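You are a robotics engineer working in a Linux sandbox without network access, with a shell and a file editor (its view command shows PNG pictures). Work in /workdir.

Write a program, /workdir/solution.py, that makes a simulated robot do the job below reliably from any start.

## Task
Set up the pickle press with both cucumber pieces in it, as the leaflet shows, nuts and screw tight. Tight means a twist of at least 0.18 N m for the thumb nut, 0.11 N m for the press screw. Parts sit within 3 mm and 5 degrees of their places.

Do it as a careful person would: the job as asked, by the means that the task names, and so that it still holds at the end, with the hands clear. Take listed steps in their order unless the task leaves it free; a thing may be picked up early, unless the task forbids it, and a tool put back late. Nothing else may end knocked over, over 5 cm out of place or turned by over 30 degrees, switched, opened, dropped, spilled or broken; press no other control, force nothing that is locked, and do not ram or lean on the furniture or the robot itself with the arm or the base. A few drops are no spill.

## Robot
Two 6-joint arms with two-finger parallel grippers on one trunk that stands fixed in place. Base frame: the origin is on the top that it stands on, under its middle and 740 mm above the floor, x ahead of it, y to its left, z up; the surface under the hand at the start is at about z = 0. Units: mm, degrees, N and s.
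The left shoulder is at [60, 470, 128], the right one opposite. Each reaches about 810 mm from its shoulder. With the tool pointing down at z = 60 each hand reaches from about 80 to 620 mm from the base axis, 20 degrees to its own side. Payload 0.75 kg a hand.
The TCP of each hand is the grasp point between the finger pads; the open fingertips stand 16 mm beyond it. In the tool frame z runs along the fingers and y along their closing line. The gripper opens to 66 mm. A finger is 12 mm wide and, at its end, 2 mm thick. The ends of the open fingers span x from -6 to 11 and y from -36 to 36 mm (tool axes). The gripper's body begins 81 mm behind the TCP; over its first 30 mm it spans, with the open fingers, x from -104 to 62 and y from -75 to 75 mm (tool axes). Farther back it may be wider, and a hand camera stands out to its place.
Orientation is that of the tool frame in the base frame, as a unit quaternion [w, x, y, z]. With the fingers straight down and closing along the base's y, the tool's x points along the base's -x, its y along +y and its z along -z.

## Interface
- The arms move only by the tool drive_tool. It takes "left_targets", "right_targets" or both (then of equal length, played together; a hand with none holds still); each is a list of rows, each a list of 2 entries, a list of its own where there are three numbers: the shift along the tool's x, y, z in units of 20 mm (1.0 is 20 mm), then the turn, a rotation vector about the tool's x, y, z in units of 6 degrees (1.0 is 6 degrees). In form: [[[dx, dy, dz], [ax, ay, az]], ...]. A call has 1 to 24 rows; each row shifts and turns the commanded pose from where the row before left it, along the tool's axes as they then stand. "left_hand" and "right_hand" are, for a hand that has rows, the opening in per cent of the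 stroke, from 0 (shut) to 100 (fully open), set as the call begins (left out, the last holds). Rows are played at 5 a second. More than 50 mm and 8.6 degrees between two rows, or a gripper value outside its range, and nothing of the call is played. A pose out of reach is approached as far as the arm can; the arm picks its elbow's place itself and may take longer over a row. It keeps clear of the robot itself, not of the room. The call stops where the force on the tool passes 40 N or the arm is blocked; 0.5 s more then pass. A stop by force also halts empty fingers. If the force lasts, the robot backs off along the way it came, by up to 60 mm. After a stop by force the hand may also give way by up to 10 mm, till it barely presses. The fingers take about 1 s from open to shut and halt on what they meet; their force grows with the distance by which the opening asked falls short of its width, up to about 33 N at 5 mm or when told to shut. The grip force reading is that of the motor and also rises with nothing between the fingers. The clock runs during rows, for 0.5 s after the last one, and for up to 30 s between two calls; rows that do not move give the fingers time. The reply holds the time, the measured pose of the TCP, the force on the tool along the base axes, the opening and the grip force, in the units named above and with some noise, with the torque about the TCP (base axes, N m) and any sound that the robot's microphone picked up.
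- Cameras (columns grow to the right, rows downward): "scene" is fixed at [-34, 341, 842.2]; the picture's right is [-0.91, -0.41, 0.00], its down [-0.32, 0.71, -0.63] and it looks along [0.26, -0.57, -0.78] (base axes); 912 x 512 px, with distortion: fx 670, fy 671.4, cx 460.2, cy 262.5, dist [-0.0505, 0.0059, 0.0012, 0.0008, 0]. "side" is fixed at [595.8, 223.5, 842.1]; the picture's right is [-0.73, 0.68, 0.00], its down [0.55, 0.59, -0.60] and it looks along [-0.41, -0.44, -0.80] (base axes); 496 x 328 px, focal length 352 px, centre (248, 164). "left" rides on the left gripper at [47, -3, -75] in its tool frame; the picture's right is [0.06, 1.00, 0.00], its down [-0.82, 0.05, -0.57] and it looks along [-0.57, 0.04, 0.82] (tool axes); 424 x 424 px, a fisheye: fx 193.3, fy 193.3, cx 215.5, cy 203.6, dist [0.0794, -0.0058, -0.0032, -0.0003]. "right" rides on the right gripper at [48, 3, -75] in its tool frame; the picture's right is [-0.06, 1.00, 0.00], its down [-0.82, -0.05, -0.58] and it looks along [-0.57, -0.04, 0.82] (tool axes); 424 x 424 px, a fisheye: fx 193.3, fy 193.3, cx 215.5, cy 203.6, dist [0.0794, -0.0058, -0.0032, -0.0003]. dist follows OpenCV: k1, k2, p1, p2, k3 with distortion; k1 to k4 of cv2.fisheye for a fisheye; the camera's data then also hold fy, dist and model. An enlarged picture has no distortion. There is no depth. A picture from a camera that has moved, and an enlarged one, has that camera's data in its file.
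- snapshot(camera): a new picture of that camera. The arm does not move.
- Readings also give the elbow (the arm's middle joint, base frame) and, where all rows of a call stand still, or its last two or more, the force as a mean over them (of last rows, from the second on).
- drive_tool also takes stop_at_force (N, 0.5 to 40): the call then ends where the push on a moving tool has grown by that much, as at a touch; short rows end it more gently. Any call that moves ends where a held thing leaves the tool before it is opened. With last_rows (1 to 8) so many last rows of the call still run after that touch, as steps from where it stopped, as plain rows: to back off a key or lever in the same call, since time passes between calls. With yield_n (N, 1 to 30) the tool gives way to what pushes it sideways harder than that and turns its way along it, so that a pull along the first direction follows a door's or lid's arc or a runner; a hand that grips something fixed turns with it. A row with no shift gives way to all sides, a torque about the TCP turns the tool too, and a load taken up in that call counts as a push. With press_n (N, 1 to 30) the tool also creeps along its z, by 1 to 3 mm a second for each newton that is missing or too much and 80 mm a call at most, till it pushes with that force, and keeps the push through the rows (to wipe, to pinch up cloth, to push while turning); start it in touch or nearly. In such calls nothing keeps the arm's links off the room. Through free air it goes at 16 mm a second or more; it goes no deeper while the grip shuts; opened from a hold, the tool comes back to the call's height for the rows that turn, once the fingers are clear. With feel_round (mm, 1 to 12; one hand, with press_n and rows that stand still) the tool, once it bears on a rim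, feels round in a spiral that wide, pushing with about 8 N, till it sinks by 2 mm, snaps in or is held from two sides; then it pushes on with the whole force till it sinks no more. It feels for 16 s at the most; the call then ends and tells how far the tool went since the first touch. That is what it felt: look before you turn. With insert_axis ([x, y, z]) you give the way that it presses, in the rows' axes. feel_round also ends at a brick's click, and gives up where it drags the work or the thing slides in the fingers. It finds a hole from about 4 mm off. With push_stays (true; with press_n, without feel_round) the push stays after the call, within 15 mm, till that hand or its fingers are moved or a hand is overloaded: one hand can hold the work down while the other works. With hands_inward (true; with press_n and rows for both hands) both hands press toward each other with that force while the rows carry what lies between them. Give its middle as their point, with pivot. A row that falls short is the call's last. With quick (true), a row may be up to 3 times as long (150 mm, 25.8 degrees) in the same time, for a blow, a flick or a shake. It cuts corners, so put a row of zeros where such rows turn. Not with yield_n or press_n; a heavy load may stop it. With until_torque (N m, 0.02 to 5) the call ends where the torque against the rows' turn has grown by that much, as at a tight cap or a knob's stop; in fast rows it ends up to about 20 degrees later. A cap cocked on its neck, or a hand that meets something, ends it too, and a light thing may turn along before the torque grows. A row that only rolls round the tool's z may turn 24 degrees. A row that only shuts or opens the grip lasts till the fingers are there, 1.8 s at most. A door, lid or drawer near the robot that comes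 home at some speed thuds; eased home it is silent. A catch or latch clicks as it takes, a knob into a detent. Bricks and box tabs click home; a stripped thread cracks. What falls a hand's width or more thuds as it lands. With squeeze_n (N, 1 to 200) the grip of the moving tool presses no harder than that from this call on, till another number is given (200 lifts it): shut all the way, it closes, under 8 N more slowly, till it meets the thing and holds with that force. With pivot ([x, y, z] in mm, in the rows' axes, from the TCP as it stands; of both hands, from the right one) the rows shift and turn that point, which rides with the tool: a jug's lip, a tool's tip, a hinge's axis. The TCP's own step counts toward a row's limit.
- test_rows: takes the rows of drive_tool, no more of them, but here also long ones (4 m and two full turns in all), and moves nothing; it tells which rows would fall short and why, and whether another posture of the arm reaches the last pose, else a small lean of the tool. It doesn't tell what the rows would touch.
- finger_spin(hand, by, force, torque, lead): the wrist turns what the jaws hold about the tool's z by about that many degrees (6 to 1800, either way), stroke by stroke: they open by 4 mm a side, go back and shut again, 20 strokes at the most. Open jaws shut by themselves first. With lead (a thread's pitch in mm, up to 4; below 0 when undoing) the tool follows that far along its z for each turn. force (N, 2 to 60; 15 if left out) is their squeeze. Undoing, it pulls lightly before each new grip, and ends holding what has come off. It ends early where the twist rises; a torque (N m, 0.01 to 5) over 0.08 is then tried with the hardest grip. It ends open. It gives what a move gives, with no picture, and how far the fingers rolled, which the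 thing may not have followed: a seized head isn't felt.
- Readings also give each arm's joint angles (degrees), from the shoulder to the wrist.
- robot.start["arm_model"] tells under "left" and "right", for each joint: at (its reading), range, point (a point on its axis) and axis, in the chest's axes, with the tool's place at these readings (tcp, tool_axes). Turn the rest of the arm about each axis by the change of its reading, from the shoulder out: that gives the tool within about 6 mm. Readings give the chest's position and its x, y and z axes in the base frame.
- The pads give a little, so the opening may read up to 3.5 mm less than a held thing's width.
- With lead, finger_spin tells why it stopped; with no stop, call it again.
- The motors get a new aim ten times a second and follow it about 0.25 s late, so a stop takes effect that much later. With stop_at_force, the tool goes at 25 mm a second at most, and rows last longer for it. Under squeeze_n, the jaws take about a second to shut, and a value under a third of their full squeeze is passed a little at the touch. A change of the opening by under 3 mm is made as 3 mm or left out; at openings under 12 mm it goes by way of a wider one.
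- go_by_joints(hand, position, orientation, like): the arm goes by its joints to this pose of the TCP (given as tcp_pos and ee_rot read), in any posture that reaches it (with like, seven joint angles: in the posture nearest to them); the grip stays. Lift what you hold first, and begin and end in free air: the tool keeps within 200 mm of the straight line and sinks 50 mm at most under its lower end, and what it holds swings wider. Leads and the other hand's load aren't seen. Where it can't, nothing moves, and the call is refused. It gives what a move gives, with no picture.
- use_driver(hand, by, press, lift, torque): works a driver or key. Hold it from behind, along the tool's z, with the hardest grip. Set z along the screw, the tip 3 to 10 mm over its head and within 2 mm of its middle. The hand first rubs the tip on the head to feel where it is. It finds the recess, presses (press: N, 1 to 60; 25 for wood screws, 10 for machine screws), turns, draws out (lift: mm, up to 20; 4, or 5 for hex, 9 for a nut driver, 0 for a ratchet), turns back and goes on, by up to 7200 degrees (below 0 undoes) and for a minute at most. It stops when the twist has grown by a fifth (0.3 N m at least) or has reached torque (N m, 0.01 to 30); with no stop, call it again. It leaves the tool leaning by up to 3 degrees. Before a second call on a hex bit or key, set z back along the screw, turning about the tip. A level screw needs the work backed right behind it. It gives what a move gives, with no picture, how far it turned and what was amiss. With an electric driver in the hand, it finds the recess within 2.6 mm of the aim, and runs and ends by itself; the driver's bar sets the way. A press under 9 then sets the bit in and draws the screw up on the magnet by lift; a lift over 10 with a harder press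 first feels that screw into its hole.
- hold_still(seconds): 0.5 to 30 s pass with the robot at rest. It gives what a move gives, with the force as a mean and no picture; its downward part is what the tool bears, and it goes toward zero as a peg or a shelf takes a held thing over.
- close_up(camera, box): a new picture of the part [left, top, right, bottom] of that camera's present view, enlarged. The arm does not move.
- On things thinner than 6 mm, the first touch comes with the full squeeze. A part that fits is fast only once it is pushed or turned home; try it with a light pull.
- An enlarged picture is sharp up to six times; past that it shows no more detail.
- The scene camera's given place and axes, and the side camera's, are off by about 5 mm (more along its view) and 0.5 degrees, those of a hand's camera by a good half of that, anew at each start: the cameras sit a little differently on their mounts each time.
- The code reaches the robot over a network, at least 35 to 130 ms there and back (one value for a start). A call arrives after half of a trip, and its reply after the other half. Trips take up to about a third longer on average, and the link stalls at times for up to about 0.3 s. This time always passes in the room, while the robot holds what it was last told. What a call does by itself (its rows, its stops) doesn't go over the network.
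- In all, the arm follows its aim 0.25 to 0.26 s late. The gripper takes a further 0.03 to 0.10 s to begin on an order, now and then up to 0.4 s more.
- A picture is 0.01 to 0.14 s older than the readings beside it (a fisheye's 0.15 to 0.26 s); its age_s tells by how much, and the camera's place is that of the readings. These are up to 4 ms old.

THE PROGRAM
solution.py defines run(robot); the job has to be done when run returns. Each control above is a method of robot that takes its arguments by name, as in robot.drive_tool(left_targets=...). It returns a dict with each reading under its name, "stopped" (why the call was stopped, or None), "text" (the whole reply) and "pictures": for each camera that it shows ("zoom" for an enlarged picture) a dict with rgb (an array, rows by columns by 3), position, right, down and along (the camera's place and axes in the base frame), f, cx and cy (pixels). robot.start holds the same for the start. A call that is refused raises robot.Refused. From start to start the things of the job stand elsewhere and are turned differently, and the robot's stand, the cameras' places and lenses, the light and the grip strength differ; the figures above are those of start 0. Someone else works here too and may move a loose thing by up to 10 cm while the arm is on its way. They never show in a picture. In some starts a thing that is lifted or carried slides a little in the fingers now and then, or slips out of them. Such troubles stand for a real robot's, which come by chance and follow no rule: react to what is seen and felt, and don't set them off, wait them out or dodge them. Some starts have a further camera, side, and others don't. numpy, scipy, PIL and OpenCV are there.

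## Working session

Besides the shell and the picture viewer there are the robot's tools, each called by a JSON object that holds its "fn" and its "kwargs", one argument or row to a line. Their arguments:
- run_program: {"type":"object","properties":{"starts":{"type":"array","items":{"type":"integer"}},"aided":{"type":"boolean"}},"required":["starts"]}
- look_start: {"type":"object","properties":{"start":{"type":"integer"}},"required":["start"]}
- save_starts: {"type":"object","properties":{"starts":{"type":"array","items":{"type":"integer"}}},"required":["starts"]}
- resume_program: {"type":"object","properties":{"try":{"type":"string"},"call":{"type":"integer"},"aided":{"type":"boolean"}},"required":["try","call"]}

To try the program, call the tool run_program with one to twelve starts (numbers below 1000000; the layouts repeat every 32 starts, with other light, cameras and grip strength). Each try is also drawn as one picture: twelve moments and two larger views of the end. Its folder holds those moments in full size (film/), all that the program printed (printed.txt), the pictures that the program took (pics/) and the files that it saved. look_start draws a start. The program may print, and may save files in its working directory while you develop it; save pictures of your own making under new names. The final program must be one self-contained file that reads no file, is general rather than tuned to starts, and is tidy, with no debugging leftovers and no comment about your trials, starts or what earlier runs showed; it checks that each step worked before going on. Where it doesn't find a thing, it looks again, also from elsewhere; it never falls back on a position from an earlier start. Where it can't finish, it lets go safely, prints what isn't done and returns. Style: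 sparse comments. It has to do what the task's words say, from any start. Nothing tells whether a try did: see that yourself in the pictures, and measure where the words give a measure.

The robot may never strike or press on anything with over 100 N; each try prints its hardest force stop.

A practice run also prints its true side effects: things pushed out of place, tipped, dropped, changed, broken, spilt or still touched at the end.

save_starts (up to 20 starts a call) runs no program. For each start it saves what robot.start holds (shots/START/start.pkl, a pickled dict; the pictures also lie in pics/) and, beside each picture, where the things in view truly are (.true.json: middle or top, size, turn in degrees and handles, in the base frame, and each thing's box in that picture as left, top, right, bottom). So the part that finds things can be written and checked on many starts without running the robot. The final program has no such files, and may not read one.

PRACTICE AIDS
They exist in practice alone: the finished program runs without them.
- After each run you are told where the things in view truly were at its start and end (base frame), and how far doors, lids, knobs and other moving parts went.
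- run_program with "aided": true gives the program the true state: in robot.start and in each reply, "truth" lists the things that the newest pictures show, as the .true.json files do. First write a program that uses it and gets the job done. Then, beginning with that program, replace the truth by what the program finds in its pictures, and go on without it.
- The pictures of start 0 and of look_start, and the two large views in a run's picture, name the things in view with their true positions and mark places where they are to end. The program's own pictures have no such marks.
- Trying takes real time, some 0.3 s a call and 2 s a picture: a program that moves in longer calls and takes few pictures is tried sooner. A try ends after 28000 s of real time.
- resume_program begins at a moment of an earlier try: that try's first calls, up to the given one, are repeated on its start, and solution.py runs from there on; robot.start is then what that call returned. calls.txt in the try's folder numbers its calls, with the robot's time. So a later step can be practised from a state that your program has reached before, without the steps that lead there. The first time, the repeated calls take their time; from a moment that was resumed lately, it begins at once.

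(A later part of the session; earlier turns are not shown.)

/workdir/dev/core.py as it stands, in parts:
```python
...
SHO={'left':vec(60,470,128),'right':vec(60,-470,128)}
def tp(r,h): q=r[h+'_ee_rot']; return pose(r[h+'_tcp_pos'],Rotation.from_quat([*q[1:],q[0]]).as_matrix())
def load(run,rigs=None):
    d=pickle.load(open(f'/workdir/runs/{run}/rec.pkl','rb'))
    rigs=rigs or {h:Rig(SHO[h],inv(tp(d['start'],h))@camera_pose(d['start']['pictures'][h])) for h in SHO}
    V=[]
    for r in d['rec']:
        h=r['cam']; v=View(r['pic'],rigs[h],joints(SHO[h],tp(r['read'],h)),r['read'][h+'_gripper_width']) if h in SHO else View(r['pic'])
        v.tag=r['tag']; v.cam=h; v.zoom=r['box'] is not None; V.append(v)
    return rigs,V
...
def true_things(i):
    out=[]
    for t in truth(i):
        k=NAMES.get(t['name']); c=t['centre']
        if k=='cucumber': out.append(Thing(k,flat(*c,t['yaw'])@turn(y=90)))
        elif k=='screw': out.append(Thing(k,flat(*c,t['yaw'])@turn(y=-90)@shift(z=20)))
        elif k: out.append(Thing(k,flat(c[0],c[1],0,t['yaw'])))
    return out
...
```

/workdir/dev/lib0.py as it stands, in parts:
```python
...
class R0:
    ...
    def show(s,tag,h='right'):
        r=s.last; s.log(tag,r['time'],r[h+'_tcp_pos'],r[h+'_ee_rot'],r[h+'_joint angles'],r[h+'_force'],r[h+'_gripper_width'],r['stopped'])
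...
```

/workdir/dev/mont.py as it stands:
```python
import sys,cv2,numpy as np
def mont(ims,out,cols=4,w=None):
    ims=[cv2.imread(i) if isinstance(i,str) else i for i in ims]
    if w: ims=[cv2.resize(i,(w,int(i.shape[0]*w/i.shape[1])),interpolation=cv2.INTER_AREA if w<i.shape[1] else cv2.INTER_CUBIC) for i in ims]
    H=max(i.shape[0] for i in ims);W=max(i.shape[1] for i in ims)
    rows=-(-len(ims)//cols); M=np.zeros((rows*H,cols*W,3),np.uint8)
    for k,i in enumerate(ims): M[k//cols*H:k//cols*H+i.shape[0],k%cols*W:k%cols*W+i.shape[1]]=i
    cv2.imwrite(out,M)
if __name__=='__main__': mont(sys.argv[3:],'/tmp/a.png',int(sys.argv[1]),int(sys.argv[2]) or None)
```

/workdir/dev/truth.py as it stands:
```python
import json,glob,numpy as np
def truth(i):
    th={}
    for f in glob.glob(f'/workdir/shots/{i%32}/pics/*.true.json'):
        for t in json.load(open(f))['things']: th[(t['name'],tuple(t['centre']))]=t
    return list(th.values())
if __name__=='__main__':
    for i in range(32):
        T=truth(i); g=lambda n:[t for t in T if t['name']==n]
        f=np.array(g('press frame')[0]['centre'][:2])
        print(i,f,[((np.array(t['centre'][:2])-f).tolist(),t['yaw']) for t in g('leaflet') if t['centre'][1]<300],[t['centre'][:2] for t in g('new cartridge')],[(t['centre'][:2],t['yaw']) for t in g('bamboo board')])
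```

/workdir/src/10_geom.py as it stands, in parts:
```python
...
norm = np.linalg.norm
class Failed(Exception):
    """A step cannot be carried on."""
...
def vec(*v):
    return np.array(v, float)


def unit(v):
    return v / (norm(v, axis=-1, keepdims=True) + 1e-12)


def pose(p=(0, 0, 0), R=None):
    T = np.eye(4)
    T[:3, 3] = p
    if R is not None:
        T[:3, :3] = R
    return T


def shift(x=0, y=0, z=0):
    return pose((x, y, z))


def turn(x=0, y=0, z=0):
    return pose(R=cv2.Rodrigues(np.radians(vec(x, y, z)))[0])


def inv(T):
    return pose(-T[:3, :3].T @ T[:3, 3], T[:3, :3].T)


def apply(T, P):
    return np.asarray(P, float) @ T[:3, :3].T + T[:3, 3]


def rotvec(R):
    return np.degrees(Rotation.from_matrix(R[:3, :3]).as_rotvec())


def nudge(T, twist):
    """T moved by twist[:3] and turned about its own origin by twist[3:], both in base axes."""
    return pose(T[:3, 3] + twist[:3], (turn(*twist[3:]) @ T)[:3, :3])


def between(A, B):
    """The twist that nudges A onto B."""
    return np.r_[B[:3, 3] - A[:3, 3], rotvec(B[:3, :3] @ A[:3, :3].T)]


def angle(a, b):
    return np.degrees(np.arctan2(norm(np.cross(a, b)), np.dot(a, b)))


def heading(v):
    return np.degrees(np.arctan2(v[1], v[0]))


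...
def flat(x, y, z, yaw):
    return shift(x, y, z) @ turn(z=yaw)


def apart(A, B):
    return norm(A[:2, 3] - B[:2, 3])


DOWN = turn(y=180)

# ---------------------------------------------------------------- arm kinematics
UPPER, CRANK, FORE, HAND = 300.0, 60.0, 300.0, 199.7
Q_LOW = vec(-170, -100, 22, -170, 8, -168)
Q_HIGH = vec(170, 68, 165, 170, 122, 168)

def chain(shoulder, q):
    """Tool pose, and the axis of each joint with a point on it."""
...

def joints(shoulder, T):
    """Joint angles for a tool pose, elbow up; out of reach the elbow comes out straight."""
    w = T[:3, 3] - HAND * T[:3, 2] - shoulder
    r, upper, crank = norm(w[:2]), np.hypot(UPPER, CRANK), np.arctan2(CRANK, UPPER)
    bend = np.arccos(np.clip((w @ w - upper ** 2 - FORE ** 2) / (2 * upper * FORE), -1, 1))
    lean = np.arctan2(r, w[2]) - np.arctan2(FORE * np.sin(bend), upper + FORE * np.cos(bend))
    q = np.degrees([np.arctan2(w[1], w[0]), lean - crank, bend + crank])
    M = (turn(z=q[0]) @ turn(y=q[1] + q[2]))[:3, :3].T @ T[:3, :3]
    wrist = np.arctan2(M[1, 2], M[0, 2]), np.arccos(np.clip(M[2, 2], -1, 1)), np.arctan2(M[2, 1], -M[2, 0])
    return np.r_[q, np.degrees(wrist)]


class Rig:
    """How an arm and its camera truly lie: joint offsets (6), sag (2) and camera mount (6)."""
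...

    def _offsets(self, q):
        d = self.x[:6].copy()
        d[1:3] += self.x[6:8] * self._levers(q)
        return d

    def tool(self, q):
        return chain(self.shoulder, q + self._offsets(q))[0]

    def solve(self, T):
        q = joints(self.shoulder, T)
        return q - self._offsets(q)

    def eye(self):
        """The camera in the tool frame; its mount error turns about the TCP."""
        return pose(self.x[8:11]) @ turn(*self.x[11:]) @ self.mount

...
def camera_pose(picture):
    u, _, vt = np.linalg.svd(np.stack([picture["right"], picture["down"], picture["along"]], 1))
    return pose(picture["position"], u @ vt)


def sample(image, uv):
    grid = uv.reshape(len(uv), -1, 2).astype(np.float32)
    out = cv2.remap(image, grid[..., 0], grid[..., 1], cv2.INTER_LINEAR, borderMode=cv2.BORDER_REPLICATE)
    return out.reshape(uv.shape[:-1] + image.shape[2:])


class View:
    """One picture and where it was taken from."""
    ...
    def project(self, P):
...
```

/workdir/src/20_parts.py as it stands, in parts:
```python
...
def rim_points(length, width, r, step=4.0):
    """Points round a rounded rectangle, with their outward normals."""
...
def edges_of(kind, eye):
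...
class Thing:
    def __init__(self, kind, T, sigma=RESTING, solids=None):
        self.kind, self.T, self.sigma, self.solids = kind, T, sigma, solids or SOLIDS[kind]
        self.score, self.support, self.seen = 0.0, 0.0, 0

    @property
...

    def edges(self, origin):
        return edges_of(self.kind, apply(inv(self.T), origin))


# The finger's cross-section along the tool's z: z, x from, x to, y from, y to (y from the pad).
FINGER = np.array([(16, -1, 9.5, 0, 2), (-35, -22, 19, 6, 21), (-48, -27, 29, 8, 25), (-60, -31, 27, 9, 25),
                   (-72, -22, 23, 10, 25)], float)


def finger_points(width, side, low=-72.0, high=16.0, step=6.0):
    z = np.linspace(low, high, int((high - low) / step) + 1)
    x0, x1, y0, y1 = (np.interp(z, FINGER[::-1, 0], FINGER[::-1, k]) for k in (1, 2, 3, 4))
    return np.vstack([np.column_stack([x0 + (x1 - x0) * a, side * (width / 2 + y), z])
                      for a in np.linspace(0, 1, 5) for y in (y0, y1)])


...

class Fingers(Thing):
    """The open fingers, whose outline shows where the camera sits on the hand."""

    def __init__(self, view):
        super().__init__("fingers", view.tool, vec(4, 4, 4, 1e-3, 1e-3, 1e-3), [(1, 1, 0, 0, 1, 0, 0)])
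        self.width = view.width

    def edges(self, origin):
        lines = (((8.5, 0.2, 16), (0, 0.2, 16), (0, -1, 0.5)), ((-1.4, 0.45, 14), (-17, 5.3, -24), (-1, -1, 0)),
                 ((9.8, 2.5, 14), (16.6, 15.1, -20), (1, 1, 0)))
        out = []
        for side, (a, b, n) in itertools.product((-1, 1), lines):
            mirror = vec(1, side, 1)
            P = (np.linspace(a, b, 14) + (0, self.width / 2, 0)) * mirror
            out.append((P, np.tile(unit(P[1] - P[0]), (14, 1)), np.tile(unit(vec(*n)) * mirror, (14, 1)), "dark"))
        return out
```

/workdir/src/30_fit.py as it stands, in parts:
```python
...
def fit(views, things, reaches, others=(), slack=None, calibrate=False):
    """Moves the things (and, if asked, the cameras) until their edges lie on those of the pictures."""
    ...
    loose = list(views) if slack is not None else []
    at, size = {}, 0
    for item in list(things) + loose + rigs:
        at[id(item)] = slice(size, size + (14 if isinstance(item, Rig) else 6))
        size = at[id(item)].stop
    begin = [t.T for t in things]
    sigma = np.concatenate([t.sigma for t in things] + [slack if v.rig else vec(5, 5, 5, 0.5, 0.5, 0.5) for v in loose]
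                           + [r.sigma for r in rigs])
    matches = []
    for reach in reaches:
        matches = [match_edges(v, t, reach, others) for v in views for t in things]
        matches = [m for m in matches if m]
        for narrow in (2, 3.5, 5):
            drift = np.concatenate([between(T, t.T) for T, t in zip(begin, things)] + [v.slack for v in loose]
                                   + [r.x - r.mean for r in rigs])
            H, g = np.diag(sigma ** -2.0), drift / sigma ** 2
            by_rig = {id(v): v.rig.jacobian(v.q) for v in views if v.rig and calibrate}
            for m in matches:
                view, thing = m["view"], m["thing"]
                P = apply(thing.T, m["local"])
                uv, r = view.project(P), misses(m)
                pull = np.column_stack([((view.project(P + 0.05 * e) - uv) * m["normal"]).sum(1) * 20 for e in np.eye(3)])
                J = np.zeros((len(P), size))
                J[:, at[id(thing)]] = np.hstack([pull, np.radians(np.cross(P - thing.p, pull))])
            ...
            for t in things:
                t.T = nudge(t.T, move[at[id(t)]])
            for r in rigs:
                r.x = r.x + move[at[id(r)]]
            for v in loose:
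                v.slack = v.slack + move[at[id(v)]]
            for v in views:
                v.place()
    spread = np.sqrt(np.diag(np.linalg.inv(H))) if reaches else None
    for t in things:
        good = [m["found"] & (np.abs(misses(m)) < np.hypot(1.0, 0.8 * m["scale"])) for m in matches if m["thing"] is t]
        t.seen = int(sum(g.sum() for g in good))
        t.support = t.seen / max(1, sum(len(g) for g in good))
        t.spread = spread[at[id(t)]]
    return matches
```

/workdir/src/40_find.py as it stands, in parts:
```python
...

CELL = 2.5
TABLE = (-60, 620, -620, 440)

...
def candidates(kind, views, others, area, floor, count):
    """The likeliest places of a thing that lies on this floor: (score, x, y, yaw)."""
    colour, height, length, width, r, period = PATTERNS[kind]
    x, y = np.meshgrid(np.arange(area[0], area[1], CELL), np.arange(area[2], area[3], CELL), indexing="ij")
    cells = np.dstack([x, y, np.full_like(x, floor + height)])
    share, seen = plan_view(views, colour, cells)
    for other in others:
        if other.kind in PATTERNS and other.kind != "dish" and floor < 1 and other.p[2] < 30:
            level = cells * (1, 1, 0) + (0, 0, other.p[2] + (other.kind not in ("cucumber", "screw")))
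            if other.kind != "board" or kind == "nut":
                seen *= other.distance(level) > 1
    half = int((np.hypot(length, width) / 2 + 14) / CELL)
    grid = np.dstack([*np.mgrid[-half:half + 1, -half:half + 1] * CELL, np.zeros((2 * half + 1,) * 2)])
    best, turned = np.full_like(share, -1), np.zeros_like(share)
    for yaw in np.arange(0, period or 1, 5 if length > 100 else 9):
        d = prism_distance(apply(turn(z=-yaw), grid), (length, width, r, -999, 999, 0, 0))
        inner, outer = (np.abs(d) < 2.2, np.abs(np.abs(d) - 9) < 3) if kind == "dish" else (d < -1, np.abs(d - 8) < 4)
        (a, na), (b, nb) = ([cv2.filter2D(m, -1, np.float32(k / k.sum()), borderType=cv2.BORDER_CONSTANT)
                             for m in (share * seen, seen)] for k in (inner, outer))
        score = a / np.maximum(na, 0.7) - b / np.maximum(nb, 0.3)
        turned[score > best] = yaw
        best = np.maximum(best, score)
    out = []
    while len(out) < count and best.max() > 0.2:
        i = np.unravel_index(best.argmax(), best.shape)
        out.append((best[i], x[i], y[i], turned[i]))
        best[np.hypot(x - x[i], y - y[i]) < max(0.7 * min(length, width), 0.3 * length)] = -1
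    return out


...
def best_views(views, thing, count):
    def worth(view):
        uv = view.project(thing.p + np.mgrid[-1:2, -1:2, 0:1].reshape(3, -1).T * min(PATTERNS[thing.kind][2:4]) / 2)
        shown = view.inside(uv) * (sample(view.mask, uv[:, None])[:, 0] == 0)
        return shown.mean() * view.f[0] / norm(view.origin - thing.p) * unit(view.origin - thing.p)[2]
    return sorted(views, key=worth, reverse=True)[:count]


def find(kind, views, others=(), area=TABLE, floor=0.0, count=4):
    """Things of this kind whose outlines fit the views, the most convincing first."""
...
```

```bash
cd /workdir && df -h . | tail -1; cat > /tmp/t.py <<'E'
import sys; sys.path.insert(0,'/workdir/dev')
from core import *
for i in (0,1,7,20):
    s=pickle.load(open(f'shots/{i}/start.pkl','rb'))
    if i==0: print(s.keys()); print(s['arm_model']['right']); print({k:v for k,v in s['pictures']['right'].items() if k!='rgb'})
    for h in SHO:
        q=np.delete(s[h+'_joint angles'],2); print(i,h,s[h+'_tcp_pos'],between(chain(SHO[h],q)[0],tp(s,h)))
P=np.array([[pickle.load(open(f'shots/{i}/start.pkl','rb'))[h+'_tcp_pos'] for h in SHO] for i in range(32)]); print(P.min(0),P.max(0))
# extents of things relative to the frame
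import collections; D=collections.defaultdict(list)
for i in range(32):
    T=true_things(i); f=[t for t in T if t.kind=='frame'][0]
    for t in T: D[t.kind].append(t.p[:2]-f.p[:2])
for k in D: print(k,np.min(D[k],0),np.max(D[k],0))
rigs,V=load('008_start33')
v=V[2]
x,y=np.meshgrid(np.arange(900,-100,-2.),np.arange(0,-900,-2.),indexing='ij')
ims=[]
for st in (33,46):
    rigs,V=load(f'008_start{st}'); v=V[2]
    im=np.clip(sample(v.rgb,v.project(np.dstack([x,y,0*x]))),0,255).astype(np.uint8)[...,::-1].copy()
    for k in range(0,900,100): cv2.line(im,(k//2,0),(k//2,10),(0,0,255)); cv2.line(im,(0,k//2),(10,k//2),(0,0,255))
    ims.append(im); print([t.p for t in true_things(st) if t.kind=='frame'])
mont(ims,'/tmp/a.png',2)
E
python3 /tmp/t.py
```

```text
/dev/vda        252G  1.8G   80G   3% /
dict_keys(['stopped', 'text', 'time', 'left_tcp_pos', 'left_ee_rot', 'left_force', 'left_ft_torque', 'left_gripper_width', 'left_finger_force', 'left_joint angles', 'left_elbow', 'right_tcp_pos', 'right_ee_rot', 'right_force', 'right_ft_torque', 'right_gripper_width', 'right_finger_force', 'right_joint angles', 'right_elbow', 'chest position', 'chest axes', 'pictures', 'arm_model'])
{'at': [21.49, -17.82, 0.0, 101.02, -0.07, 97.27, 21.35], 'range': [[-175.0, 175.0], [-104.0, 70.0], [0.0, 0.0], [2.0, 178.0], [-175.0, 175.0], [-105.0, 126.0], [-175.0, 175.0]], 'point': [[60.0, -470.0, -48.0], [60.0, -470.0, 0.0], [60.0, -470.0, 0.0], [27.3, -482.9, 303.9], [212.1, -410.1, 327.6], [304.5, -373.7, 339.4], [303.8, -374.2, 234.7]], 'axis': [[0.0, 0.0, 1.0], [-0.3663, 0.9305, 0.0], [0.0, 0.0, 0.0], [-0.3663, 0.9305, 0.0], [0.9239, 0.3637, 0.1184], [-0.3662, 0.9305, -0.0012], [-0.0072, -0.0041, -1.0]], 'slides': [False, False, False, False, False, False, False], 'tcp': [303.1, -374.6, 139.7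], 'tool_axes': [[-1.0, -0.0015, 0.0064], [-0.0015, 1.0, -0.0041], [-0.0064, -0.0041, -1.0]]}
{'position': array([ 256.8, -371.3,  343.2]), 'right': array([ 0.06,  1.  , -0.  ]), 'down': array([ 0.82, -0.05,  0.57]), 'along': array([ 0.57, -0.04, -0.82]), 'f': 193.3, 'cx': 215.5, 'cy': 203.6, 'fy': 193.3, 'dist': array([ 0.08, -0.01, -0.  , -0.  ]), 'model': 'fisheye', 'age_s': 0.245}
0 left [290.1, 11.7, 218.6] [  -0.36 -917.26    0.49    1.15   -0.06   -0.25]
0 right [303.2, -374.6, 267.7] [-0.29 -0.14 -0.11  0.05  0.03 -0.07]
1 left [366.2, 201.6, 220.0] [  -0.2  -537.1    -0.2     0.66   -0.06   -0.22]
1 right [396.0, -469.6, 216.8] [-0.3  -0.19 -0.37  0.   -0.04 -0.  ]
7 left [334.7, 115.4, 219.7] [  -0.2  -709.57    0.05    1.06   -0.16   -0.23]
7 right [302.4, -184.4, 277.1] [-0.01 -0.24 -0.17 -0.   -0.05 -0.1 ]
20 left [324.2, 141.9, 219.8] [  -0.42 -656.6     0.5     0.82   -0.06   -0.11]
20 right [334.3, -116.9, 219.0] [ 0.18 -0.3  -0.15 -0.02 -0.09  0.02]
[[ 276.7   -5.1  217.6]
 [ 278.1 -474.   216.8]] [[ 396.7  469.5  286.7]
 [ 396.  -107.1  331.9]]
dish [  7. 182.] [102. 318.]
cucumber [-326.  -54.] [ 48. 381.]
lid [-306. -390.] [ 121. -163.]
yoke [-298. -250.] [ 37. 342.]
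nut [-315. -405.] [111. 118.]
screw [-269.   -384.38] [ 22.46 123.51]
board [-239.  106.] [-64. 285.]
stand [ -95. -198.] [ -57. -175.]
frame [0. 0.] [0. 0.]
[array([295., -70.,   0.])]
[array([345., -70.,   0.])]
```

View /tmp/a.png

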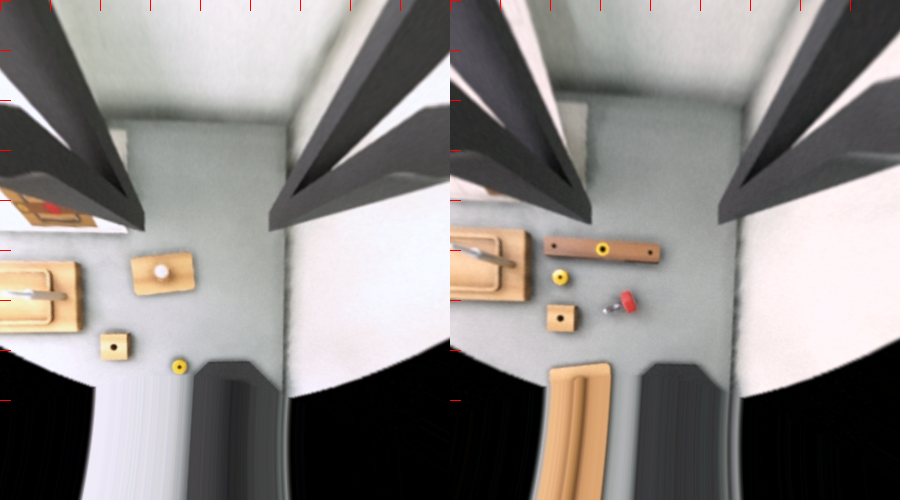

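```bash
cd /workdir
python3 - <<'E'
p='/workdir/src/10_geom.py'; s=open(p).read()
s=s.replace('''Q_LOW = vec(-170, -100, 22, -170, 8, -168)
Q_HIGH = vec(170, 68, 165, 170, 122, 168)''','''Q_LOW = vec(-170, -100, 19, -120, 10, -168)
Q_HIGH = vec(170, 67, 172, 120, 122, 168)''')
s=s.replace('''def angle(a, b):''','''def blend(A, B, share):
    return nudge(A, between(A, B) * share)


def angle(a, b):''')
s=s.replace('''def joints(shoulder, T):''','''def twists(shoulder, q):
    """The tool's twist for a degree of each joint."""
    T, axes, points = chain(shoulder, q)
    return np.hstack([np.radians(np.cross(axes, T[:3, 3] - points)), axes]).T


def joints(shoulder, T):''')
open(p,'w').write(s)

p='/workdir/src/20_parts.py'; s=open(p).read()
s=s.replace('''        self.score, self.support, self.seen = 0.0, 0.0, 0
''','''        self.axes = np.eye(3)  # of sigma, which says how far a fit may move the thing
        self.score, self.support, self.seen = 0.0, 0.0, 0
''')
s=s.replace('''    def edges(self, origin):
        return edges_of(self.kind, apply(inv(self.T), origin))
''','''    def edges(self, origin):
        return edges_of(self.kind, apply(inv(self.T), origin))

    def skin(self):
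        """Points on the surface, in the thing's own frame."""
        return np.vstack([rim_points(length, width, r, 14)[0][::1 + (r > 2.5)] + (x, 0, z)
                          for length, width, r, bottom, top, x, _ in self.solids
                          for z in np.linspace(bottom, top, 2 + int((top - bottom) / 25))])
''')
s=s.replace('''class Fingers(Thing):''','''# The rest of the hand as balls (x, y, z, radius): rail, the two cameras, motor and wrist.
BODY = np.array([(0, y, -99, 23) for y in (-56, -28, 0, 28, 56)] + [(48, 0, -82, 17), (30, 0, -105, 20)]
                + [(x, y, -116, 22) for x in (-84, -50) for y in (-5, 5)] + [(0, 0, z, 38) for z in (-130, -165, -200)], float)


def hand_balls(width):
    fingers = np.vstack([finger_points(width, s, step=9.0) for s in (-1, 1)])
    return np.vstack([np.column_stack([fingers, np.zeros(len(fingers))]), BODY])


class Fingers(Thing):''')
s=s.replace("for a in np.linspace(0, 1, 5) for y in (y0, y1)])","for a in np.linspace(0, 1, 4) for y in (y0, y1)])")
open(p,'w').write(s)

p='/workdir/src/30_fit.py'; s=open(p).read()
s=s.replace('''    matches = []
    for reach in reaches:''','''    axes = np.eye(size)
    for t in things:
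        axes[at[id(t)], at[id(t)]] = np.kron(np.eye(2), t.axes)
    prior = axes @ np.diag(sigma ** -2.0) @ axes.T
    for reach in reaches:''')
s=s.replace("H, g = np.diag(sigma ** -2.0), drift / sigma ** 2","H, g = prior.copy(), prior @ drift")
s=s.replace("np.sqrt(np.diag(np.linalg.inv(H))) if reaches else None","np.sqrt(np.diag(np.linalg.inv(H)))")
open(p,'w').write(s)

p='/workdir/src/40_find.py'; s=open(p).read()
s=s.replace("CELL = 2.5\n","")
s=s.replace('''    x, y = np.meshgrid(np.arange(area[0], area[1], CELL), np.arange(area[2], area[3], CELL), indexing="ij")''','''    cell = 2.5 if kind == "dish" else np.clip(length / 30, 2.5, 5)
    x, y = np.meshgrid(np.arange(area[0], area[1], cell), np.arange(area[2], area[3], cell), indexing="ij")''').replace("CELL","cell")
open(p,'w').write(s)
E
cat > src/50_arm.py <<'E'


# ---------------------------------------------------------------- the room

class Room:
    """What is known to stand round the robot."""

    def __init__(self):
        self.parts, self.frame = [], None
        self.fixtures = [Thing("trunk", pose(), solids=[(104, 104, 52, 0, 70, 0, 0), (64, 64, 32, 0, 900, 0, 0)])] + [
            Thing("mount", shift(60, y, 0), solids=[(205, 205, 60, 0, 22, 0, 0), (140, 140, 70, 0, 150, 0, 0),
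                                                    (110, 90, 5, 0, 80, -110, 0)]) for y in (-470, 470)]

    def all(self, kind):
        return [t for t in self.parts if t.kind == kind]

    def without(self, *things):
        return [t for t in self.parts if t not in things]

    def gaps(self, balls, skip=()):
        """For each obstacle, how far each set of balls keeps from it; the last is the leaflet's possible place."""
        P, r = balls[..., :3], balls[..., 3]
        x, y, z = np.moveaxis(P, -1, 0)
        gaps = [t.distance(P) for t in self.without(*skip) + self.fixtures]
        gaps.append(y - min([t.p[1] for t in self.parts] + [-470]) + 95)
        fx, fy = self.frame.p[:2] if self.frame else (np.inf, 0)
        gaps.append(np.maximum.reduce([(fx + 88 - x) * 0.89 + z * 0.45, np.abs(y - fy) - 300, z - 270]))
        return np.minimum((np.array(gaps) - r).min(-1), 1e3)


# ---------------------------------------------------------------- moving an arm

STILL = [[0, 0, 0], [0, 0, 0]]
OPEN = 66.0
BAND = vec(0.2, 0.9, 0.45, 0.25, 0.4, 0.35)
ROUGH, FAIR, FINE = vec(5, 5, 5, 2, 2, 2), vec(1, 1, 1, 1, 1, 1.2), vec(0.3, 0.3, 1.3, 0.8, 0.8, 2)


class Arm:
    """One arm. Its joints stop short of their aim by a sag and a band of friction, which are learned as it goes."""

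    def __init__(self, robot, name, room):
        self.robot, self.name, self.room = robot, name, room
        self.side = 1 if name == "left" else -1
        self.shoulder = vec(60, 470 * self.side, 128)
        self.read(robot.start)
        self.rig = Rig(self.shoulder, inv(chain(self.shoulder, self.q)[0]) @ camera_pose(robot.start["pictures"][name]))
        self.aim, self.aim_known = self.q.copy(), True
        self.sag, self.band, self.way = np.zeros(6), BAND.copy(), np.zeros(6)
        self.held = self.grasp = self.gain = None

    def read(self, reply):
        self.reply, self.width = reply, float(reply[self.name + "_gripper_width"])
        self.force = vec(*reply[self.name + "_force"])
        q = np.delete(reply[self.name + "_joint angles"], 2) * vec(-self.side, 1, 1, -self.side, 1, -self.side)
        tcp = pose(reply[self.name + "_tcp_pos"], Rotation.from_quat(np.roll(reply[self.name + "_ee_rot"], -1)).as_matrix())
        J = twists(self.shoulder, q)
        self.q = q + np.linalg.solve(J.T @ J + np.eye(6), J.T @ between(chain(self.shoulder, q)[0], tcp))

    @property
    def T(self):
        return self.rig.tool(self.q)

    def reaches(self, T, margin=0.0):
        q = self.rig.solve(T)
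        return bool(np.all((q > Q_LOW + margin) & (q < Q_HIGH - margin)))

    def balls(self, q, load):
        """The hand with its load and the forearm, as balls."""
        T, _, points = chain(self.shoulder, q + self.rig.offsets(q))
        centres = np.vstack([apply(T, load[:, :3]), np.linspace(points[3], points[2], 5)[1:]])
        return np.column_stack([centres, np.r_[load[:, 3], 28, 28, 28, 35]])

    def load(self, width):
        if not self.held:
            return hand_balls(width)
        skin = apply(inv(self.grasp), self.held.skin())
        return np.vstack([hand_balls(width), np.column_stack([skin, np.zeros(len(skin))])])

    def drive(self, rows, **options):
        for first in range(0, len(rows), 24):
            self.read(self.robot.drive_tool(**{self.name + "_targets": rows[first:first + 24]}, **options))
            if self.reply["stopped"]:
                self.forget_aim()
                return False
        return True

    def forget_aim(self):
        self.aim, self.aim_known, self.way = self.q + self.sag, False, np.zeros(6)

    def regain_aim(self):
        """In free air: gives the arm an absolute aim again."""
        if not self.aim_known:
            T = chain(self.shoulder, self.q + self.sag)[0]
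            try:
                reply = self.robot.go_by_joints(
                    hand=self.name, position=T[:3, 3].tolist(), like=list(self.reply[self.name + "_joint angles"]),
                    orientation=np.roll(Rotation.from_matrix(T[:3, :3]).as_quat(), 1).tolist())
            except self.robot.Refused:
                return
            self.aim, self.aim_known = self.q + self.sag, True
            self.read(reply)

    def rows_along(self, aims, pace):
        """Rows that take the aim through these joint angles, at no more than pace mm a row."""
        dense = [self.aim]
        for q in aims:
            dense += list(np.linspace(dense[-1], q, 2 + int(np.abs(q - dense[-1]).max() / 3))[1:])
        poses = [chain(self.shoulder, q)[0] for q in dense]
        steps = np.array([between(A, B) for A, B in zip(poses, poses[1:])])
        cost = np.max([norm(steps[:, :3], axis=1) / pace, norm(steps[:, 3:], axis=1) / 7.5,
                       np.abs(np.diff(dense, axis=0)).max(1) / 9], axis=0)
        total = np.r_[0, np.cumsum(cost + 1e-9)]
        rows, A = [], poses[0]
        for s in np.linspace(0, total[-1], 2 + int(total[-1]))[1:]:
            B = chain(self.shoulder, np.array([np.interp(s, total, column) for column in np.transpose(dense)]))[0]
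            step, A = inv(A) @ B, B
            rows.append([(step[:3, 3] / 20).tolist(), (rotvec(step) / 6).tolist()])
        self.aim = dense[-1]
        return rows

    def play(self, legs, pace=40, still=2, learn=True, opening=None, **options):
        """Takes the joints through the legs' angles; tells whether nothing stopped the arm."""
        begin, before, rows = self.q, self.way.copy(), []
        at, used = self.q.copy(), np.zeros(6, bool)
        for leg in legs:
            aims = []
            for q in leg:
                moves = np.abs(q - at) > 0.02
                self.way[moves], at[moves] = np.sign(q - at)[moves], q[moves]
                used |= moves
                aims.append(np.where(used, at + self.sag + self.way * self.band, self.aim))
            rows += self.rows_along(aims, pace) + [STILL]
        if opening is not None:
            options[self.name + "_hand"] = float(np.clip(100 * opening / OPEN, 0, 100))
        if not self.drive(rows + [STILL] * (still - 1), **options):
            return False
        if learn:
            short = (at - self.q) * used
            turned = (self.way * before < 0) & (np.abs(at - begin).max() < 4)
            band = np.clip(self.band + turned * self.way * short / 2, 0.4 * BAND, 2 * BAND)
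            self.sag += np.clip(short - self.way * (band - self.band), -1.5, 1.5)
            self.band = band
        return True

    def line(self, A, B):
        steps = 1 + int(max(norm(between(A, B)[:3]) / 8, norm(between(A, B)[3:]) / 4))
        return [self.rig.solve(self.within_reach(blend(A, B, s))) for s in np.linspace(0, 1, steps + 1)[1:]]

    def within_reach(self, T):
        """T, drawn toward the shoulder if the arm is too short for it."""
        inward = np.r_[unit((self.shoulder - T[:3, 3] + HAND * T[:3, 2])[:2]), 0]
        for _ in range(200):
            if self.rig.solve(T)[2] > Q_LOW[2]:
                break
            T = shift(*inward * 1.5) @ T
        return T

    def go(self, T, **options):
        return self.play([self.line(self.T, T)], **options)

    def settle(self, T, tolerance, rounds=6):
        """Small moves, each by those joints that promise the least error, until the tool is at T."""
        for _ in range(rounds):
            error = between(self.T, T) / tolerance
            if np.abs(error).max() < 1:
                return True
            J, options = twists(self.shoulder, self.q) / tolerance[:, None], []
            for use in itertools.product((0, 1), repeat=6):
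                K = J * use
                dq = np.linalg.solve(K.T @ K + 1e-3 * np.eye(6), K.T @ error)
                jitter = np.where(dq * self.way < 0, 0.09, 0.05)
                options.append((norm(error - K @ dq) ** 2 + norm(K * jitter) ** 2, dq))
            if not self.play([[self.q + min(options[1:], key=lambda o: o[0])[1]]]):
                return False
        return bool(np.abs(between(self.T, T) / tolerance).max() < 1)

    def route(self, T, width):
        """The lowest way up, over and down to T that keeps clear of everything."""
        here, load, best = self.T, self.load(width), None
        for z in np.arange(min(max(here[2, 3], T[2, 3]), 260), 345, 20):
            A, B = (self.within_reach(shift(z=max(0, z - P[2, 3])) @ P) for P in (here, T))
            a, b = self.rig.solve(A), self.rig.solve(B)
            over = list(np.linspace(a, b, 2 + int(np.abs(b - a).max() / 3)))[1:]
            legs = [self.line(here, A)] * int(apart(here, A) + A[2, 3] - here[2, 3] > 3) + [over]
            legs += [self.line(B, T)] * int(B[2, 3] > T[2, 3])
            path = [self.q] + [q for leg in legs for q in leg]
            balls = np.array([self.balls(q, load) for q in path])
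            gaps = np.vstack([self.room.gaps(balls, [self.held]), (balls[..., 2] - balls[..., 3]).min(1)])
            need = np.minimum(24, np.minimum(gaps[:, 0], gaps[:, -1]) - 3)
            lack = (need - gaps.min(1)).max() + 10 * max(0, np.max(path - Q_HIGH) - 2)
            if best is None or lack < best[0] - 1:
                best = lack, legs
            if lack <= 0:
                break
        return best[1]

    def travel(self, T, opening=None, still=2):
        self.regain_aim()
        legs = self.route(T, max(self.width, opening or 0))
        return self.play(legs, pace=32 if self.held else 45, still=still, opening=opening)

    def lift(self, height, **options):
        return self.go(shift(z=height) @ self.T, **options)

    def fingers(self, opening, **options):
        self.drive([STILL] * 2, **{self.name + "_hand": float(np.clip(100 * opening / OPEN, 0, 100))}, **options)

    def look(self):
        view = View(self.robot.snapshot(camera=self.name)["pictures"][self.name], self.rig, self.q, self.width)
        self.gain = view.gain
        return view

    def magnify(self, view, points):
        """An enlarged picture of that part of the view which holds the points."""
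        uv = np.clip(view.project(points), 0, view.size - 1)
        half = np.clip(np.ptp(uv, axis=0).max() / 2 + 8, 36, 150)
        middle = np.clip((uv.min(0) + uv.max(0)) / 2, half, view.size - 1 - half)
        reply = self.robot.close_up(camera=self.name, box=[int(v) for v in np.r_[middle - half, middle + half]])
        return View(reply["pictures"]["zoom"], self.rig, self.q, self.width, self.gain)

    def vantage(self, point, distance, yaw=0.0, sway=0.0, load=None):
        """A clear pose with the point in the open part of the picture; the tool leans outward if it has to."""
        outward = heading(point - self.shoulder)
        load = self.load(OPEN) if load is None else load
        for lean, extra, more in itertools.product(range(0, 50, 7), (0, 40), (0, 30, -30)):
            R = turn(z=outward) @ turn(y=-lean) @ turn(x=sway) @ turn(z=yaw + more) @ DOWN
            T = pose(point) @ R @ shift(-35, 0, -distance - extra)
            if self.reaches(T, 8) and self.room.gaps(self.balls(self.rig.solve(T), load), [self.held]).min() > 15:
                return T
        return None
E
sed -i 's/_offsets/offsets/g' src/10_geom.py
cat > src/60_survey.py <<'E'


# ---------------------------------------------------------------- getting to know the table

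WANTED = (("cucumber", 2), ("board", 1), ("screw", 1), ("yoke", 1), ("lid", 1), ("stand", 1), ("nut", 2), ("dish", 1),
          ("cartridge", 1))
SLACK = vec(0.15, 0.15, 0.15, 0.06, 0.06, 0.06)
# Hand positions (x, y toward the arm's own side, z, yaw) from which the whole table is seen.
LOOKOUTS = ((330, 330, 280, 0), (210, 330, 290, -65), (230, 170, 270, 0), (370, 400, 280, 65), (300, 130, 250, 65))
PARKED = (250, 370, 290, 0)


class Survey:
    """Finds the parts, and with them how each arm and camera truly lies."""

    def __init__(self, robot):
        self.robot, self.room = robot, Room()
        self.arms = [Arm(robot, name, self.room) for name in ("right", "left")]
        self.views = []

    @staticmethod
    def lookout(arm, x, y, z, yaw):
        return flat(x, y * arm.side, z, -yaw * arm.side) @ DOWN

    def park(self, arm):
        T = self.lookout(arm, *PARKED)
        if norm(between(arm.T, T)[:3]) > 40:
            arm.travel(T, OPEN)

    def locate_camera(self, arm):
        """Takes the camera's place on the hand from where the open fingers show."""
        for _ in range(3):
            view = arm.magnify(arm.look(), apply(arm.T, [(4, y, 16) for y in (-42, 42)]))
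            fingers = Fingers(view)
            fit([view], [fingers], (10, 6, 3, 1.5, 1))
            if fingers.support > 0.7:
                arm.rig.x[8:11] -= (inv(view.tool) @ fingers.T)[:3, 3]
                arm.rig.mean[8:11], arm.rig.sigma[8:11] = arm.rig.x[8:11], 0.4
                return
            arm.go(arm.T @ turn(z=25), still=4)

    def sight_frame(self, view):
        area = around(self.room.frame.p, 220) if self.room.frame else TABLE
        for score, x, y, yaw in candidates("frame", [view], (), area, 0, 2):
            frame = Thing("frame", flat(x, y, 0, yaw), vec(30, 30, 20, 5, 5, 20))
            fit([view], [frame], (20, 12, 6, 3, 2))
            if score > 0.5 and frame.support > 0.8 and frame.seen > 110:
                return frame
        return None

    def add_frame_view(self, view):
        """Lays the view onto the frame, then lets the arm's figures take up the difference."""
        seen, room = self.sight_frame(view), self.room
        if seen is None:
            return False
        if room.frame is None:
            room.frame = Thing("frame", flat(*seen.p[:2], 0, heading(seen.T[:3, 0])))
            room.parts.append(room.frame)
        view.slack = between(view.T, room.frame.T @ inv(nearest(halves(seen.T), room.frame.T)) @ view.T)
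        view.place()
        self.views.append(view)
        fit(self.views, [room.frame], (3, 2), slack=SLACK, calibrate=True)
        return True

    def calibrate(self, arm):
        spare = []
        for place in LOOKOUTS:
            arm.travel(self.lookout(arm, *place), OPEN, still=4)
            if not spare:
                self.locate_camera(arm)
            spare.append(arm.look())
            if self.room.frame or self.add_frame_view(spare[-1]):
                break
        else:
            raise Failed("the press frame was not found")
        good = 0
        for yaw, sway, distance in ((0, 0, 250), (65, 16, 230), (-65, -16, 230), (-20, 20, 210), (20, -20, 270),
                                    (90, 0, 260), (-90, 0, 260), (0, 0, 300)):
            T = arm.vantage(self.room.frame.p, distance, yaw, sway)
            if T is not None and good < 5 and T[2, 3] > 170:
                arm.travel(T, still=4)
                good += self.add_frame_view(arm.look())
        if good < 3:
            raise Failed(f"the {arm.name} hand's camera did not get a clear view of the frame")
        for place in LOOKOUTS[len(spare):][::-1]:
            arm.travel(self.lookout(arm, *place), still=4)
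            spare.append(arm.look())
        self.park(arm)
        return [v for v in spare if v not in self.views]

    def survey(self):
        for arm in self.arms:
            self.park(arm)
        spare = [view for arm in self.arms for view in self.calibrate(arm)]
        for view in spare:
            view.place()
        self.views += spare
        room = self.room
        for kind, count in WANTED:
            for _ in range(count):
                room.parts += find(kind, self.views, room.parts, count=3)[:1]
        marks = [t for t in room.parts if t.kind in ("frame", "dish", "lid", "yoke", "stand", "cucumber") and t.support > 0.5]
        fit(self.views, marks, (6, 3, 2, 1.5), room.parts, SLACK, calibrate=True)
        for thing in room.without(*marks):
            fit(best_views(self.views, thing, 4), [thing], (6, 3, 2), room.parts)
E
python3 - <<'E'
p='/workdir/src/10_geom.py'; s=open(p).read()
s=s.replace('''DOWN = turn(y=180)
''','''def halves(T):
    return [T, T @ turn(z=180)]


def nearest(poses, T):
    return min(poses, key=lambda P: norm(between(P, T)))


def around(p, reach):
    return p[0] - reach, p[0] + reach, p[1] - reach, p[1] + reach


DOWN = turn(y=180)
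''')
open(p,'w').write(s)
E
cat > dev/build.py <<'E'
import glob,sys
s=''.join(open(f).read() for f in sorted(glob.glob('/workdir/src/*.py')))
if len(sys.argv)<2 or sys.argv[1]!='final':
    s+='\n\nDEV = %r\nexec(compile(open("/workdir/dev/hooks.py").read(), "hooks", "exec"))\n'%(sys.argv[1:],)
compile(s,'solution.py','exec'); open('/workdir/solution.py','w').write(s); print(len(s.splitlines()),'lines')
E
cat > dev/hooks.py <<'E'
# development only: logging, recording, checkpoints
import pickle, sys, time, traceback, copyreg, types
np.set_printoptions(precision=2,suppress=True,linewidth=200)
_log=open('log.txt','w'); _T=[0.0]
def log(*a): print(f'[{_T[0]:6.1f}]',*a,file=_log,flush=True)
class Tape:
    def __init__(s,robot): s.r=robot; s.start=robot.start; s.Refused=robot.Refused; s.n=0; s.f=open('tape.pkl','wb'); s.put('start',{},robot.start)
    def put(s,name,k,r):
        r=dict(r); r['pictures']={c:dict(p,rgb=cv2.imencode('.png',np.asarray(p['rgb']))[1]) for c,p in (r.get('pictures') or {}).items()}
        pickle.dump((name,k,r),s.f); s.f.flush()
    def __getattr__(s,name):
        if name.startswith('__'): raise AttributeError(name)
        def call(**k):
            try: r=getattr(s.r,name)(**k)
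            except s.Refused as e: log('REFUSED',name,e); s.put(name,k,dict(refused=str(e))); raise
            s.n+=1; _T[0]=r.get('time',_T[0]) or _T[0]; s.put(name,k,r)
            if r.get('stopped'): log('STOPPED',name,r['stopped'])
            if name in('finger_spin',) or 'feel_round' in k or 'sound' in r['text'].lower() or 'short' in r['text'].lower(): log(name,'|',' / '.join(l for l in r['text'].splitlines() if not l.startswith(('left_','right_','chest','time'))))
            return r
        return call
_fr=open('friction.txt','w')
_play=Arm.play
def play(s,legs,*a,**k):
    q0=s.q; r=_play(s,legs,*a,**k)
    print(s.name,int(k.get('learn',True) and r and s.aim_known),int(bool(s.held)),*np.r_[q0,legs[-1][-1],s.aim,s.q,s.way,s.force].round(3),file=_fr,flush=True)
    return r
Arm.play=play
_settle=Arm.settle
def settle(s,T,tol,*a,**k):
    e=between(s.T,T); n=s.robot.n; r=_settle(s,T,tol,*a,**k); log('  settle',s.name,e,'->',between(s.T,T),s.robot.n-n,r); return r
Arm.settle=settle
exec(compile(open('/workdir/dev/trial.py').read(),'trial','exec'))
E
cat > dev/trial.py <<'E'
def run(robot):
    t0=time.time(); robot=Tape(robot); s=Survey(robot)
    try:
        s.survey()
        for a in s.arms: log(a.name,a.rig.x,a.sag,a.band)
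        for t in s.room.parts: log(t.kind,t.p,round(heading(t.T[:3,2 if t.kind in('cucumber','screw') else 0])),round(float(t.score),2),round(t.support,2),t.seen)
        log('views',len(s.views),'slack',np.abs([v.slack for v in s.views]).max(0),'wall',time.time()-t0)
    except Exception: log(traceback.format_exc())
E
python3 dev/build.py && rm -f /tmp/a.png
```

```text
1031 lines
```

{"fn": "run_program", "kwargs": {
  "starts": [35,43]
}}

```text
start 35: the program ran to its end; ended at 92 s after 49 calls; force stops 0; side effects: none; picture: runs/010_start35/film.png
truly, at the start (base frame, mm): enamel dish middle [447.0, 219.0, 25.0], turned 10.0 degrees; cucumber piece middle [245.0, 263.0, 15.0], turned -2.0 degrees; cucumber piece middle [350.0, 110.0, 15.0], turned 171.0 degrees; drop lid middle [298.0, -360.0, 15.0], turned 17.0 degrees; yoke bar middle [235.0, -72.0, 8.0], turned -89.0 degrees; thumb nut middle [133.0, -34.0, 8.0], turned 127.0 degrees; thumb nut middle [104.0, -342.0, 8.0], turned 60.0 degrees; press screw middle [128.0, -222.0, 21.0], turned 118.0 degrees; bamboo board middle [225.0, 145.0, 5.0], turned -90.0 degrees; press frame middle [345.0, -70.0, 62.0], turned -90.0 degrees; screw stand middle [250.0, -248.0, 11.0], turned -90.0 degrees; leaflet middle [552.0, -112.0, 133.0], turned -90.0 degrees; new cartridge middle [285.0, 350.0, 38.0], turned 90.0 degrees
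truly, at the end (base frame, mm): enamel dish middle [447.0, 219.0, 25.0], turned 10.0 degrees; cucumber piece middle [245.0, 263.0, 15.0], turned -2.0 degrees; cucumber piece middle [350.0, 110.0, 15.0], turned 171.0 degrees; drop lid middle [298.0, -360.0, 15.0], turned 17.0 degrees; yoke bar middle [235.0, -72.0, 8.0], turned -89.0 degrees; thumb nut middle [133.0, -34.0, 8.0], turned 127.0 degrees; thumb nut middle [104.0, -342.0, 8.0], turned 60.0 degrees; press screw middle [128.0, -222.0, 21.0], turned 118.0 degrees; lock knob middle [305.0, 520.0, 159.0], turned -90.0 degrees; filter housing middle [305.0, 520.0, 87.0], turned 90.0 degrees; new cartridge middle [285.0, 350.0, 38.0], turned 90.0 degrees; stained cartridge middle [305.0, 520.0, 70.0], turned 90.0 degrees; screw stand middle [250.0, -248.0, 11.0], turned -90.0 degrees; bamboo board middle [225.0, 145.0, 5.0], turned -90.0 degrees; leaflet middle [563.0, 550.0, 133.0], turned -90.0 degrees; press frame middle [345.0, -70.0, 62.0], turned -90.0 degrees

start 43: the program ran to its end; ended at 95 s after 52 calls; force stops 0; side effects: none; picture: runs/010_start43/film.png
truly, at the start (base frame, mm): enamel dish middle [425.0, 82.0, 25.0], turned 32.0 degrees; cucumber piece middle [182.0, 195.0, 15.0], turned -25.0 degrees; cucumber piece middle [170.0, -117.0, 15.0], turned -89.0 degrees; drop lid middle [413.0, -368.0, 15.0], turned 155.0 degrees; yoke bar middle [137.0, -241.0, 8.0], turned -163.0 degrees; thumb nut middle [203.0, -351.0, 8.0], turned -143.0 degrees; thumb nut middle [480.0, -472.0, 8.0], turned -111.0 degrees; press screw middle [272.0, -124.0, 21.0], turned 42.0 degrees; lock knob middle [355.0, 420.0, 159.0], turned -90.0 degrees; filter housing middle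 [355.0, 420.0, 87.0], turned 90.0 degrees; stained cartridge middle [355.0, 420.0, 70.0], turned 90.0 degrees; leaflet middle [614.0, 450.0, 133.0], turned -90.0 degrees; screw stand middle [300.0, -348.0, 11.0], turned -90.0 degrees; steel tray middle [335.0, 610.0, 14.0], turned -90.0 degrees; new cartridge middle [335.0, 250.0, 38.0], turned 90.0 degrees; press frame middle [395.0, -170.0, 62.0], turned -90.0 degrees
truly, at the end (base frame, mm): enamel dish middle [425.0, 82.0, 25.0], turned 32.0 degrees; cucumber piece middle [182.0, 195.0, 15.0], turned -25.0 degrees; cucumber piece middle [170.0, -117.0, 15.0], turned -89.0 degrees; drop lid middle [413.0, -368.0, 15.0], turned 155.0 degrees; yoke bar middle [137.0, -241.0, 8.0], turned -163.0 degrees; thumb nut middle [203.0, -351.0, 8.0], turned -143.0 degrees; thumb nut middle [480.0, -472.0, 8.0], turned -111.0 degrees; press screw middle [272.0, -124.0, 21.0], turned 42.0 degrees; lock knob middle [355.0, 420.0, 159.0], turned -90.0 degrees; filter housing middle [355.0, 420.0, 87.0], turned 90.0 degrees; stained cartridge middle [355.0, 420.0, 70.0], turned 90.0 degrees; screw stand middle [300.0, -348.0, 11.0], turned -90.0 degrees; new cartridge middle [335.0, 250.0, 38.0], turned 90.0 degrees; press frame middle [395.0, -170.0, 62.0], turned -90.0 degrees; steel tray middle [335.0, 610.0, 14.0], turned -90.0 degrees; leaflet middle [614.0, 450.0, 133.0], turned -90.0 degrees
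```

```bash
cd /workdir; cat runs/010_start35/log.txt runs/010_start43/log.txt; head -12 runs/010_start35/calls.txt | cut -c1-200; wc -l src/*
```

```text
[  91.6] right [ 0.78  0.5  -0.17 -2.2   0.92  1.3  -0.02 -0.76  0.69  3.01 -1.57 -0.02 -0.18  0.04] [-1.61 -3.01 -0.1   1.06  0.59 -1.05] [0.2  0.9  0.45 0.25 0.4  0.35]
[  91.6] left [ 1.86 -0.31  0.16 -5.03  1.49  1.74 -0.17  0.14 -3.01  0.58  6.01 -0.03 -0.09  0.05] [-1.72  0.03 -0.58  0.81  0.56 -1.49] [0.2  0.9  0.45 0.25 0.4  0.35]
[  91.6] frame [341.5  -72.04   1.16] 90 0.0 0.88 3340
[  91.6] cucumber [240.04 260.9   14.78] -2 0.93 0.8 598
[  91.6] cucumber [345.72 108.22  14.4 ] 171 0.92 0.7 838
[  91.6] board [220.42 142.68  -0.6 ] 90 0.86 0.99 404
[  91.6] screw [ 133.48 -242.05   19.84] -64 0.82 0.69 163
[  91.6] yoke [231.14 -74.27  -0.76] 91 0.93 0.96 2495
[  91.6] lid [ 294.8  -363.12   -0.67] 17 0.9 0.88 916
[  91.6] stand [ 246.9  -250.33   -0.45] 0 0.87 0.99 692
[  91.6] nut [129.11 -37.07  -0.05] 23 0.86 0.76 141
[  91.6] nut [  99.78 -345.37   -0.11] 0 0.87 0.73 141
[  91.6] dish [441.59 217.64   0.43] 10 0.28 0.74 641
[  91.6] cartridge [278.88 347.78  -0.13] -3 0.97 1.0 105
[  91.6] views 20 slack [0.17 0.12 0.09 0.14 0.17 0.09] wall 94.17264676094055
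[  95.3] right [-0.64 -0.04 -0.04  3.49 -1.6   2.11 -0.01 -0.01  2.19 -3.93 -2.04  0.32 -0.03  0.06] [-0.3  -0.59  0.12  0.61  0.11 -0.29] [0.2  0.9  0.45 0.25 0.4  0.35]
[  95.3] left [-1.65  0.97 -0.52  6.59 -0.51 -0.4  -0.12  0.15 -0.5  -0.3  -2.49 -0.24  0.28 -0.01] [ 0.4   0.06 -0.58 -0.72  0.58  0.32] [0.2  0.9  0.45 0.25 0.4  0.35]
[  95.3] frame [ 399.   -164.66    1.02] 90 0.0 0.93 3449
[  95.3] cucumber [184.21 200.18  12.28] 155 0.96 0.69 471
[  95.3] cucumber [ 172.85 -112.34   13.66] 91 0.9 0.8 551
[  95.3] board [233.35  47.04  -0.31] 82 0.9 0.81 322
[  95.3] screw [ 259.81 -133.14   21.18] -139 0.9 0.73 175
[  95.3] yoke [ 139.99 -236.79   -0.76] 17 0.87 0.88 1327
[  95.3] lid [ 417.17 -363.73   -0.6 ] 155 0.91 0.89 1107
[  95.3] stand [ 304.14 -343.39   -0.16] 0 0.88 0.96 550
[  95.3] nut [ 206.94 -346.79   -0.02] 30 0.92 0.91 175
[  95.3] nut [ 484.9  -467.46   -0.14] -1 0.9 0.68 108
[  95.3] dish [427.74  88.13  -0.57] 33 0.34 0.88 853
[  95.3] cartridge [336.95 256.67  -0.3 ] -1 0.94 0.95 100
[  95.3] views 20 slack [0.11 0.1  0.08 0.08 0.09 0.06] wall 96.37734198570251
1 2.1 s drive_tool
2 4.7 s drive_tool
3 6.7 s drive_tool
4 6.8 s snapshot
5 6.9 s close_up
6 7.1 s snapshot
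7 11.0 s drive_tool
8 11.1 s snapshot
9 15.4 s drive_tool
10 15.5 s snapshot
11 20.9 s drive_tool
12 21.0 s snapshot
  259 src/10_geom.py
  191 src/20_parts.py
  130 src/30_fit.py
  111 src/40_find.py
  231 src/50_arm.py
  105 src/60_survey.py
 1027 total
```

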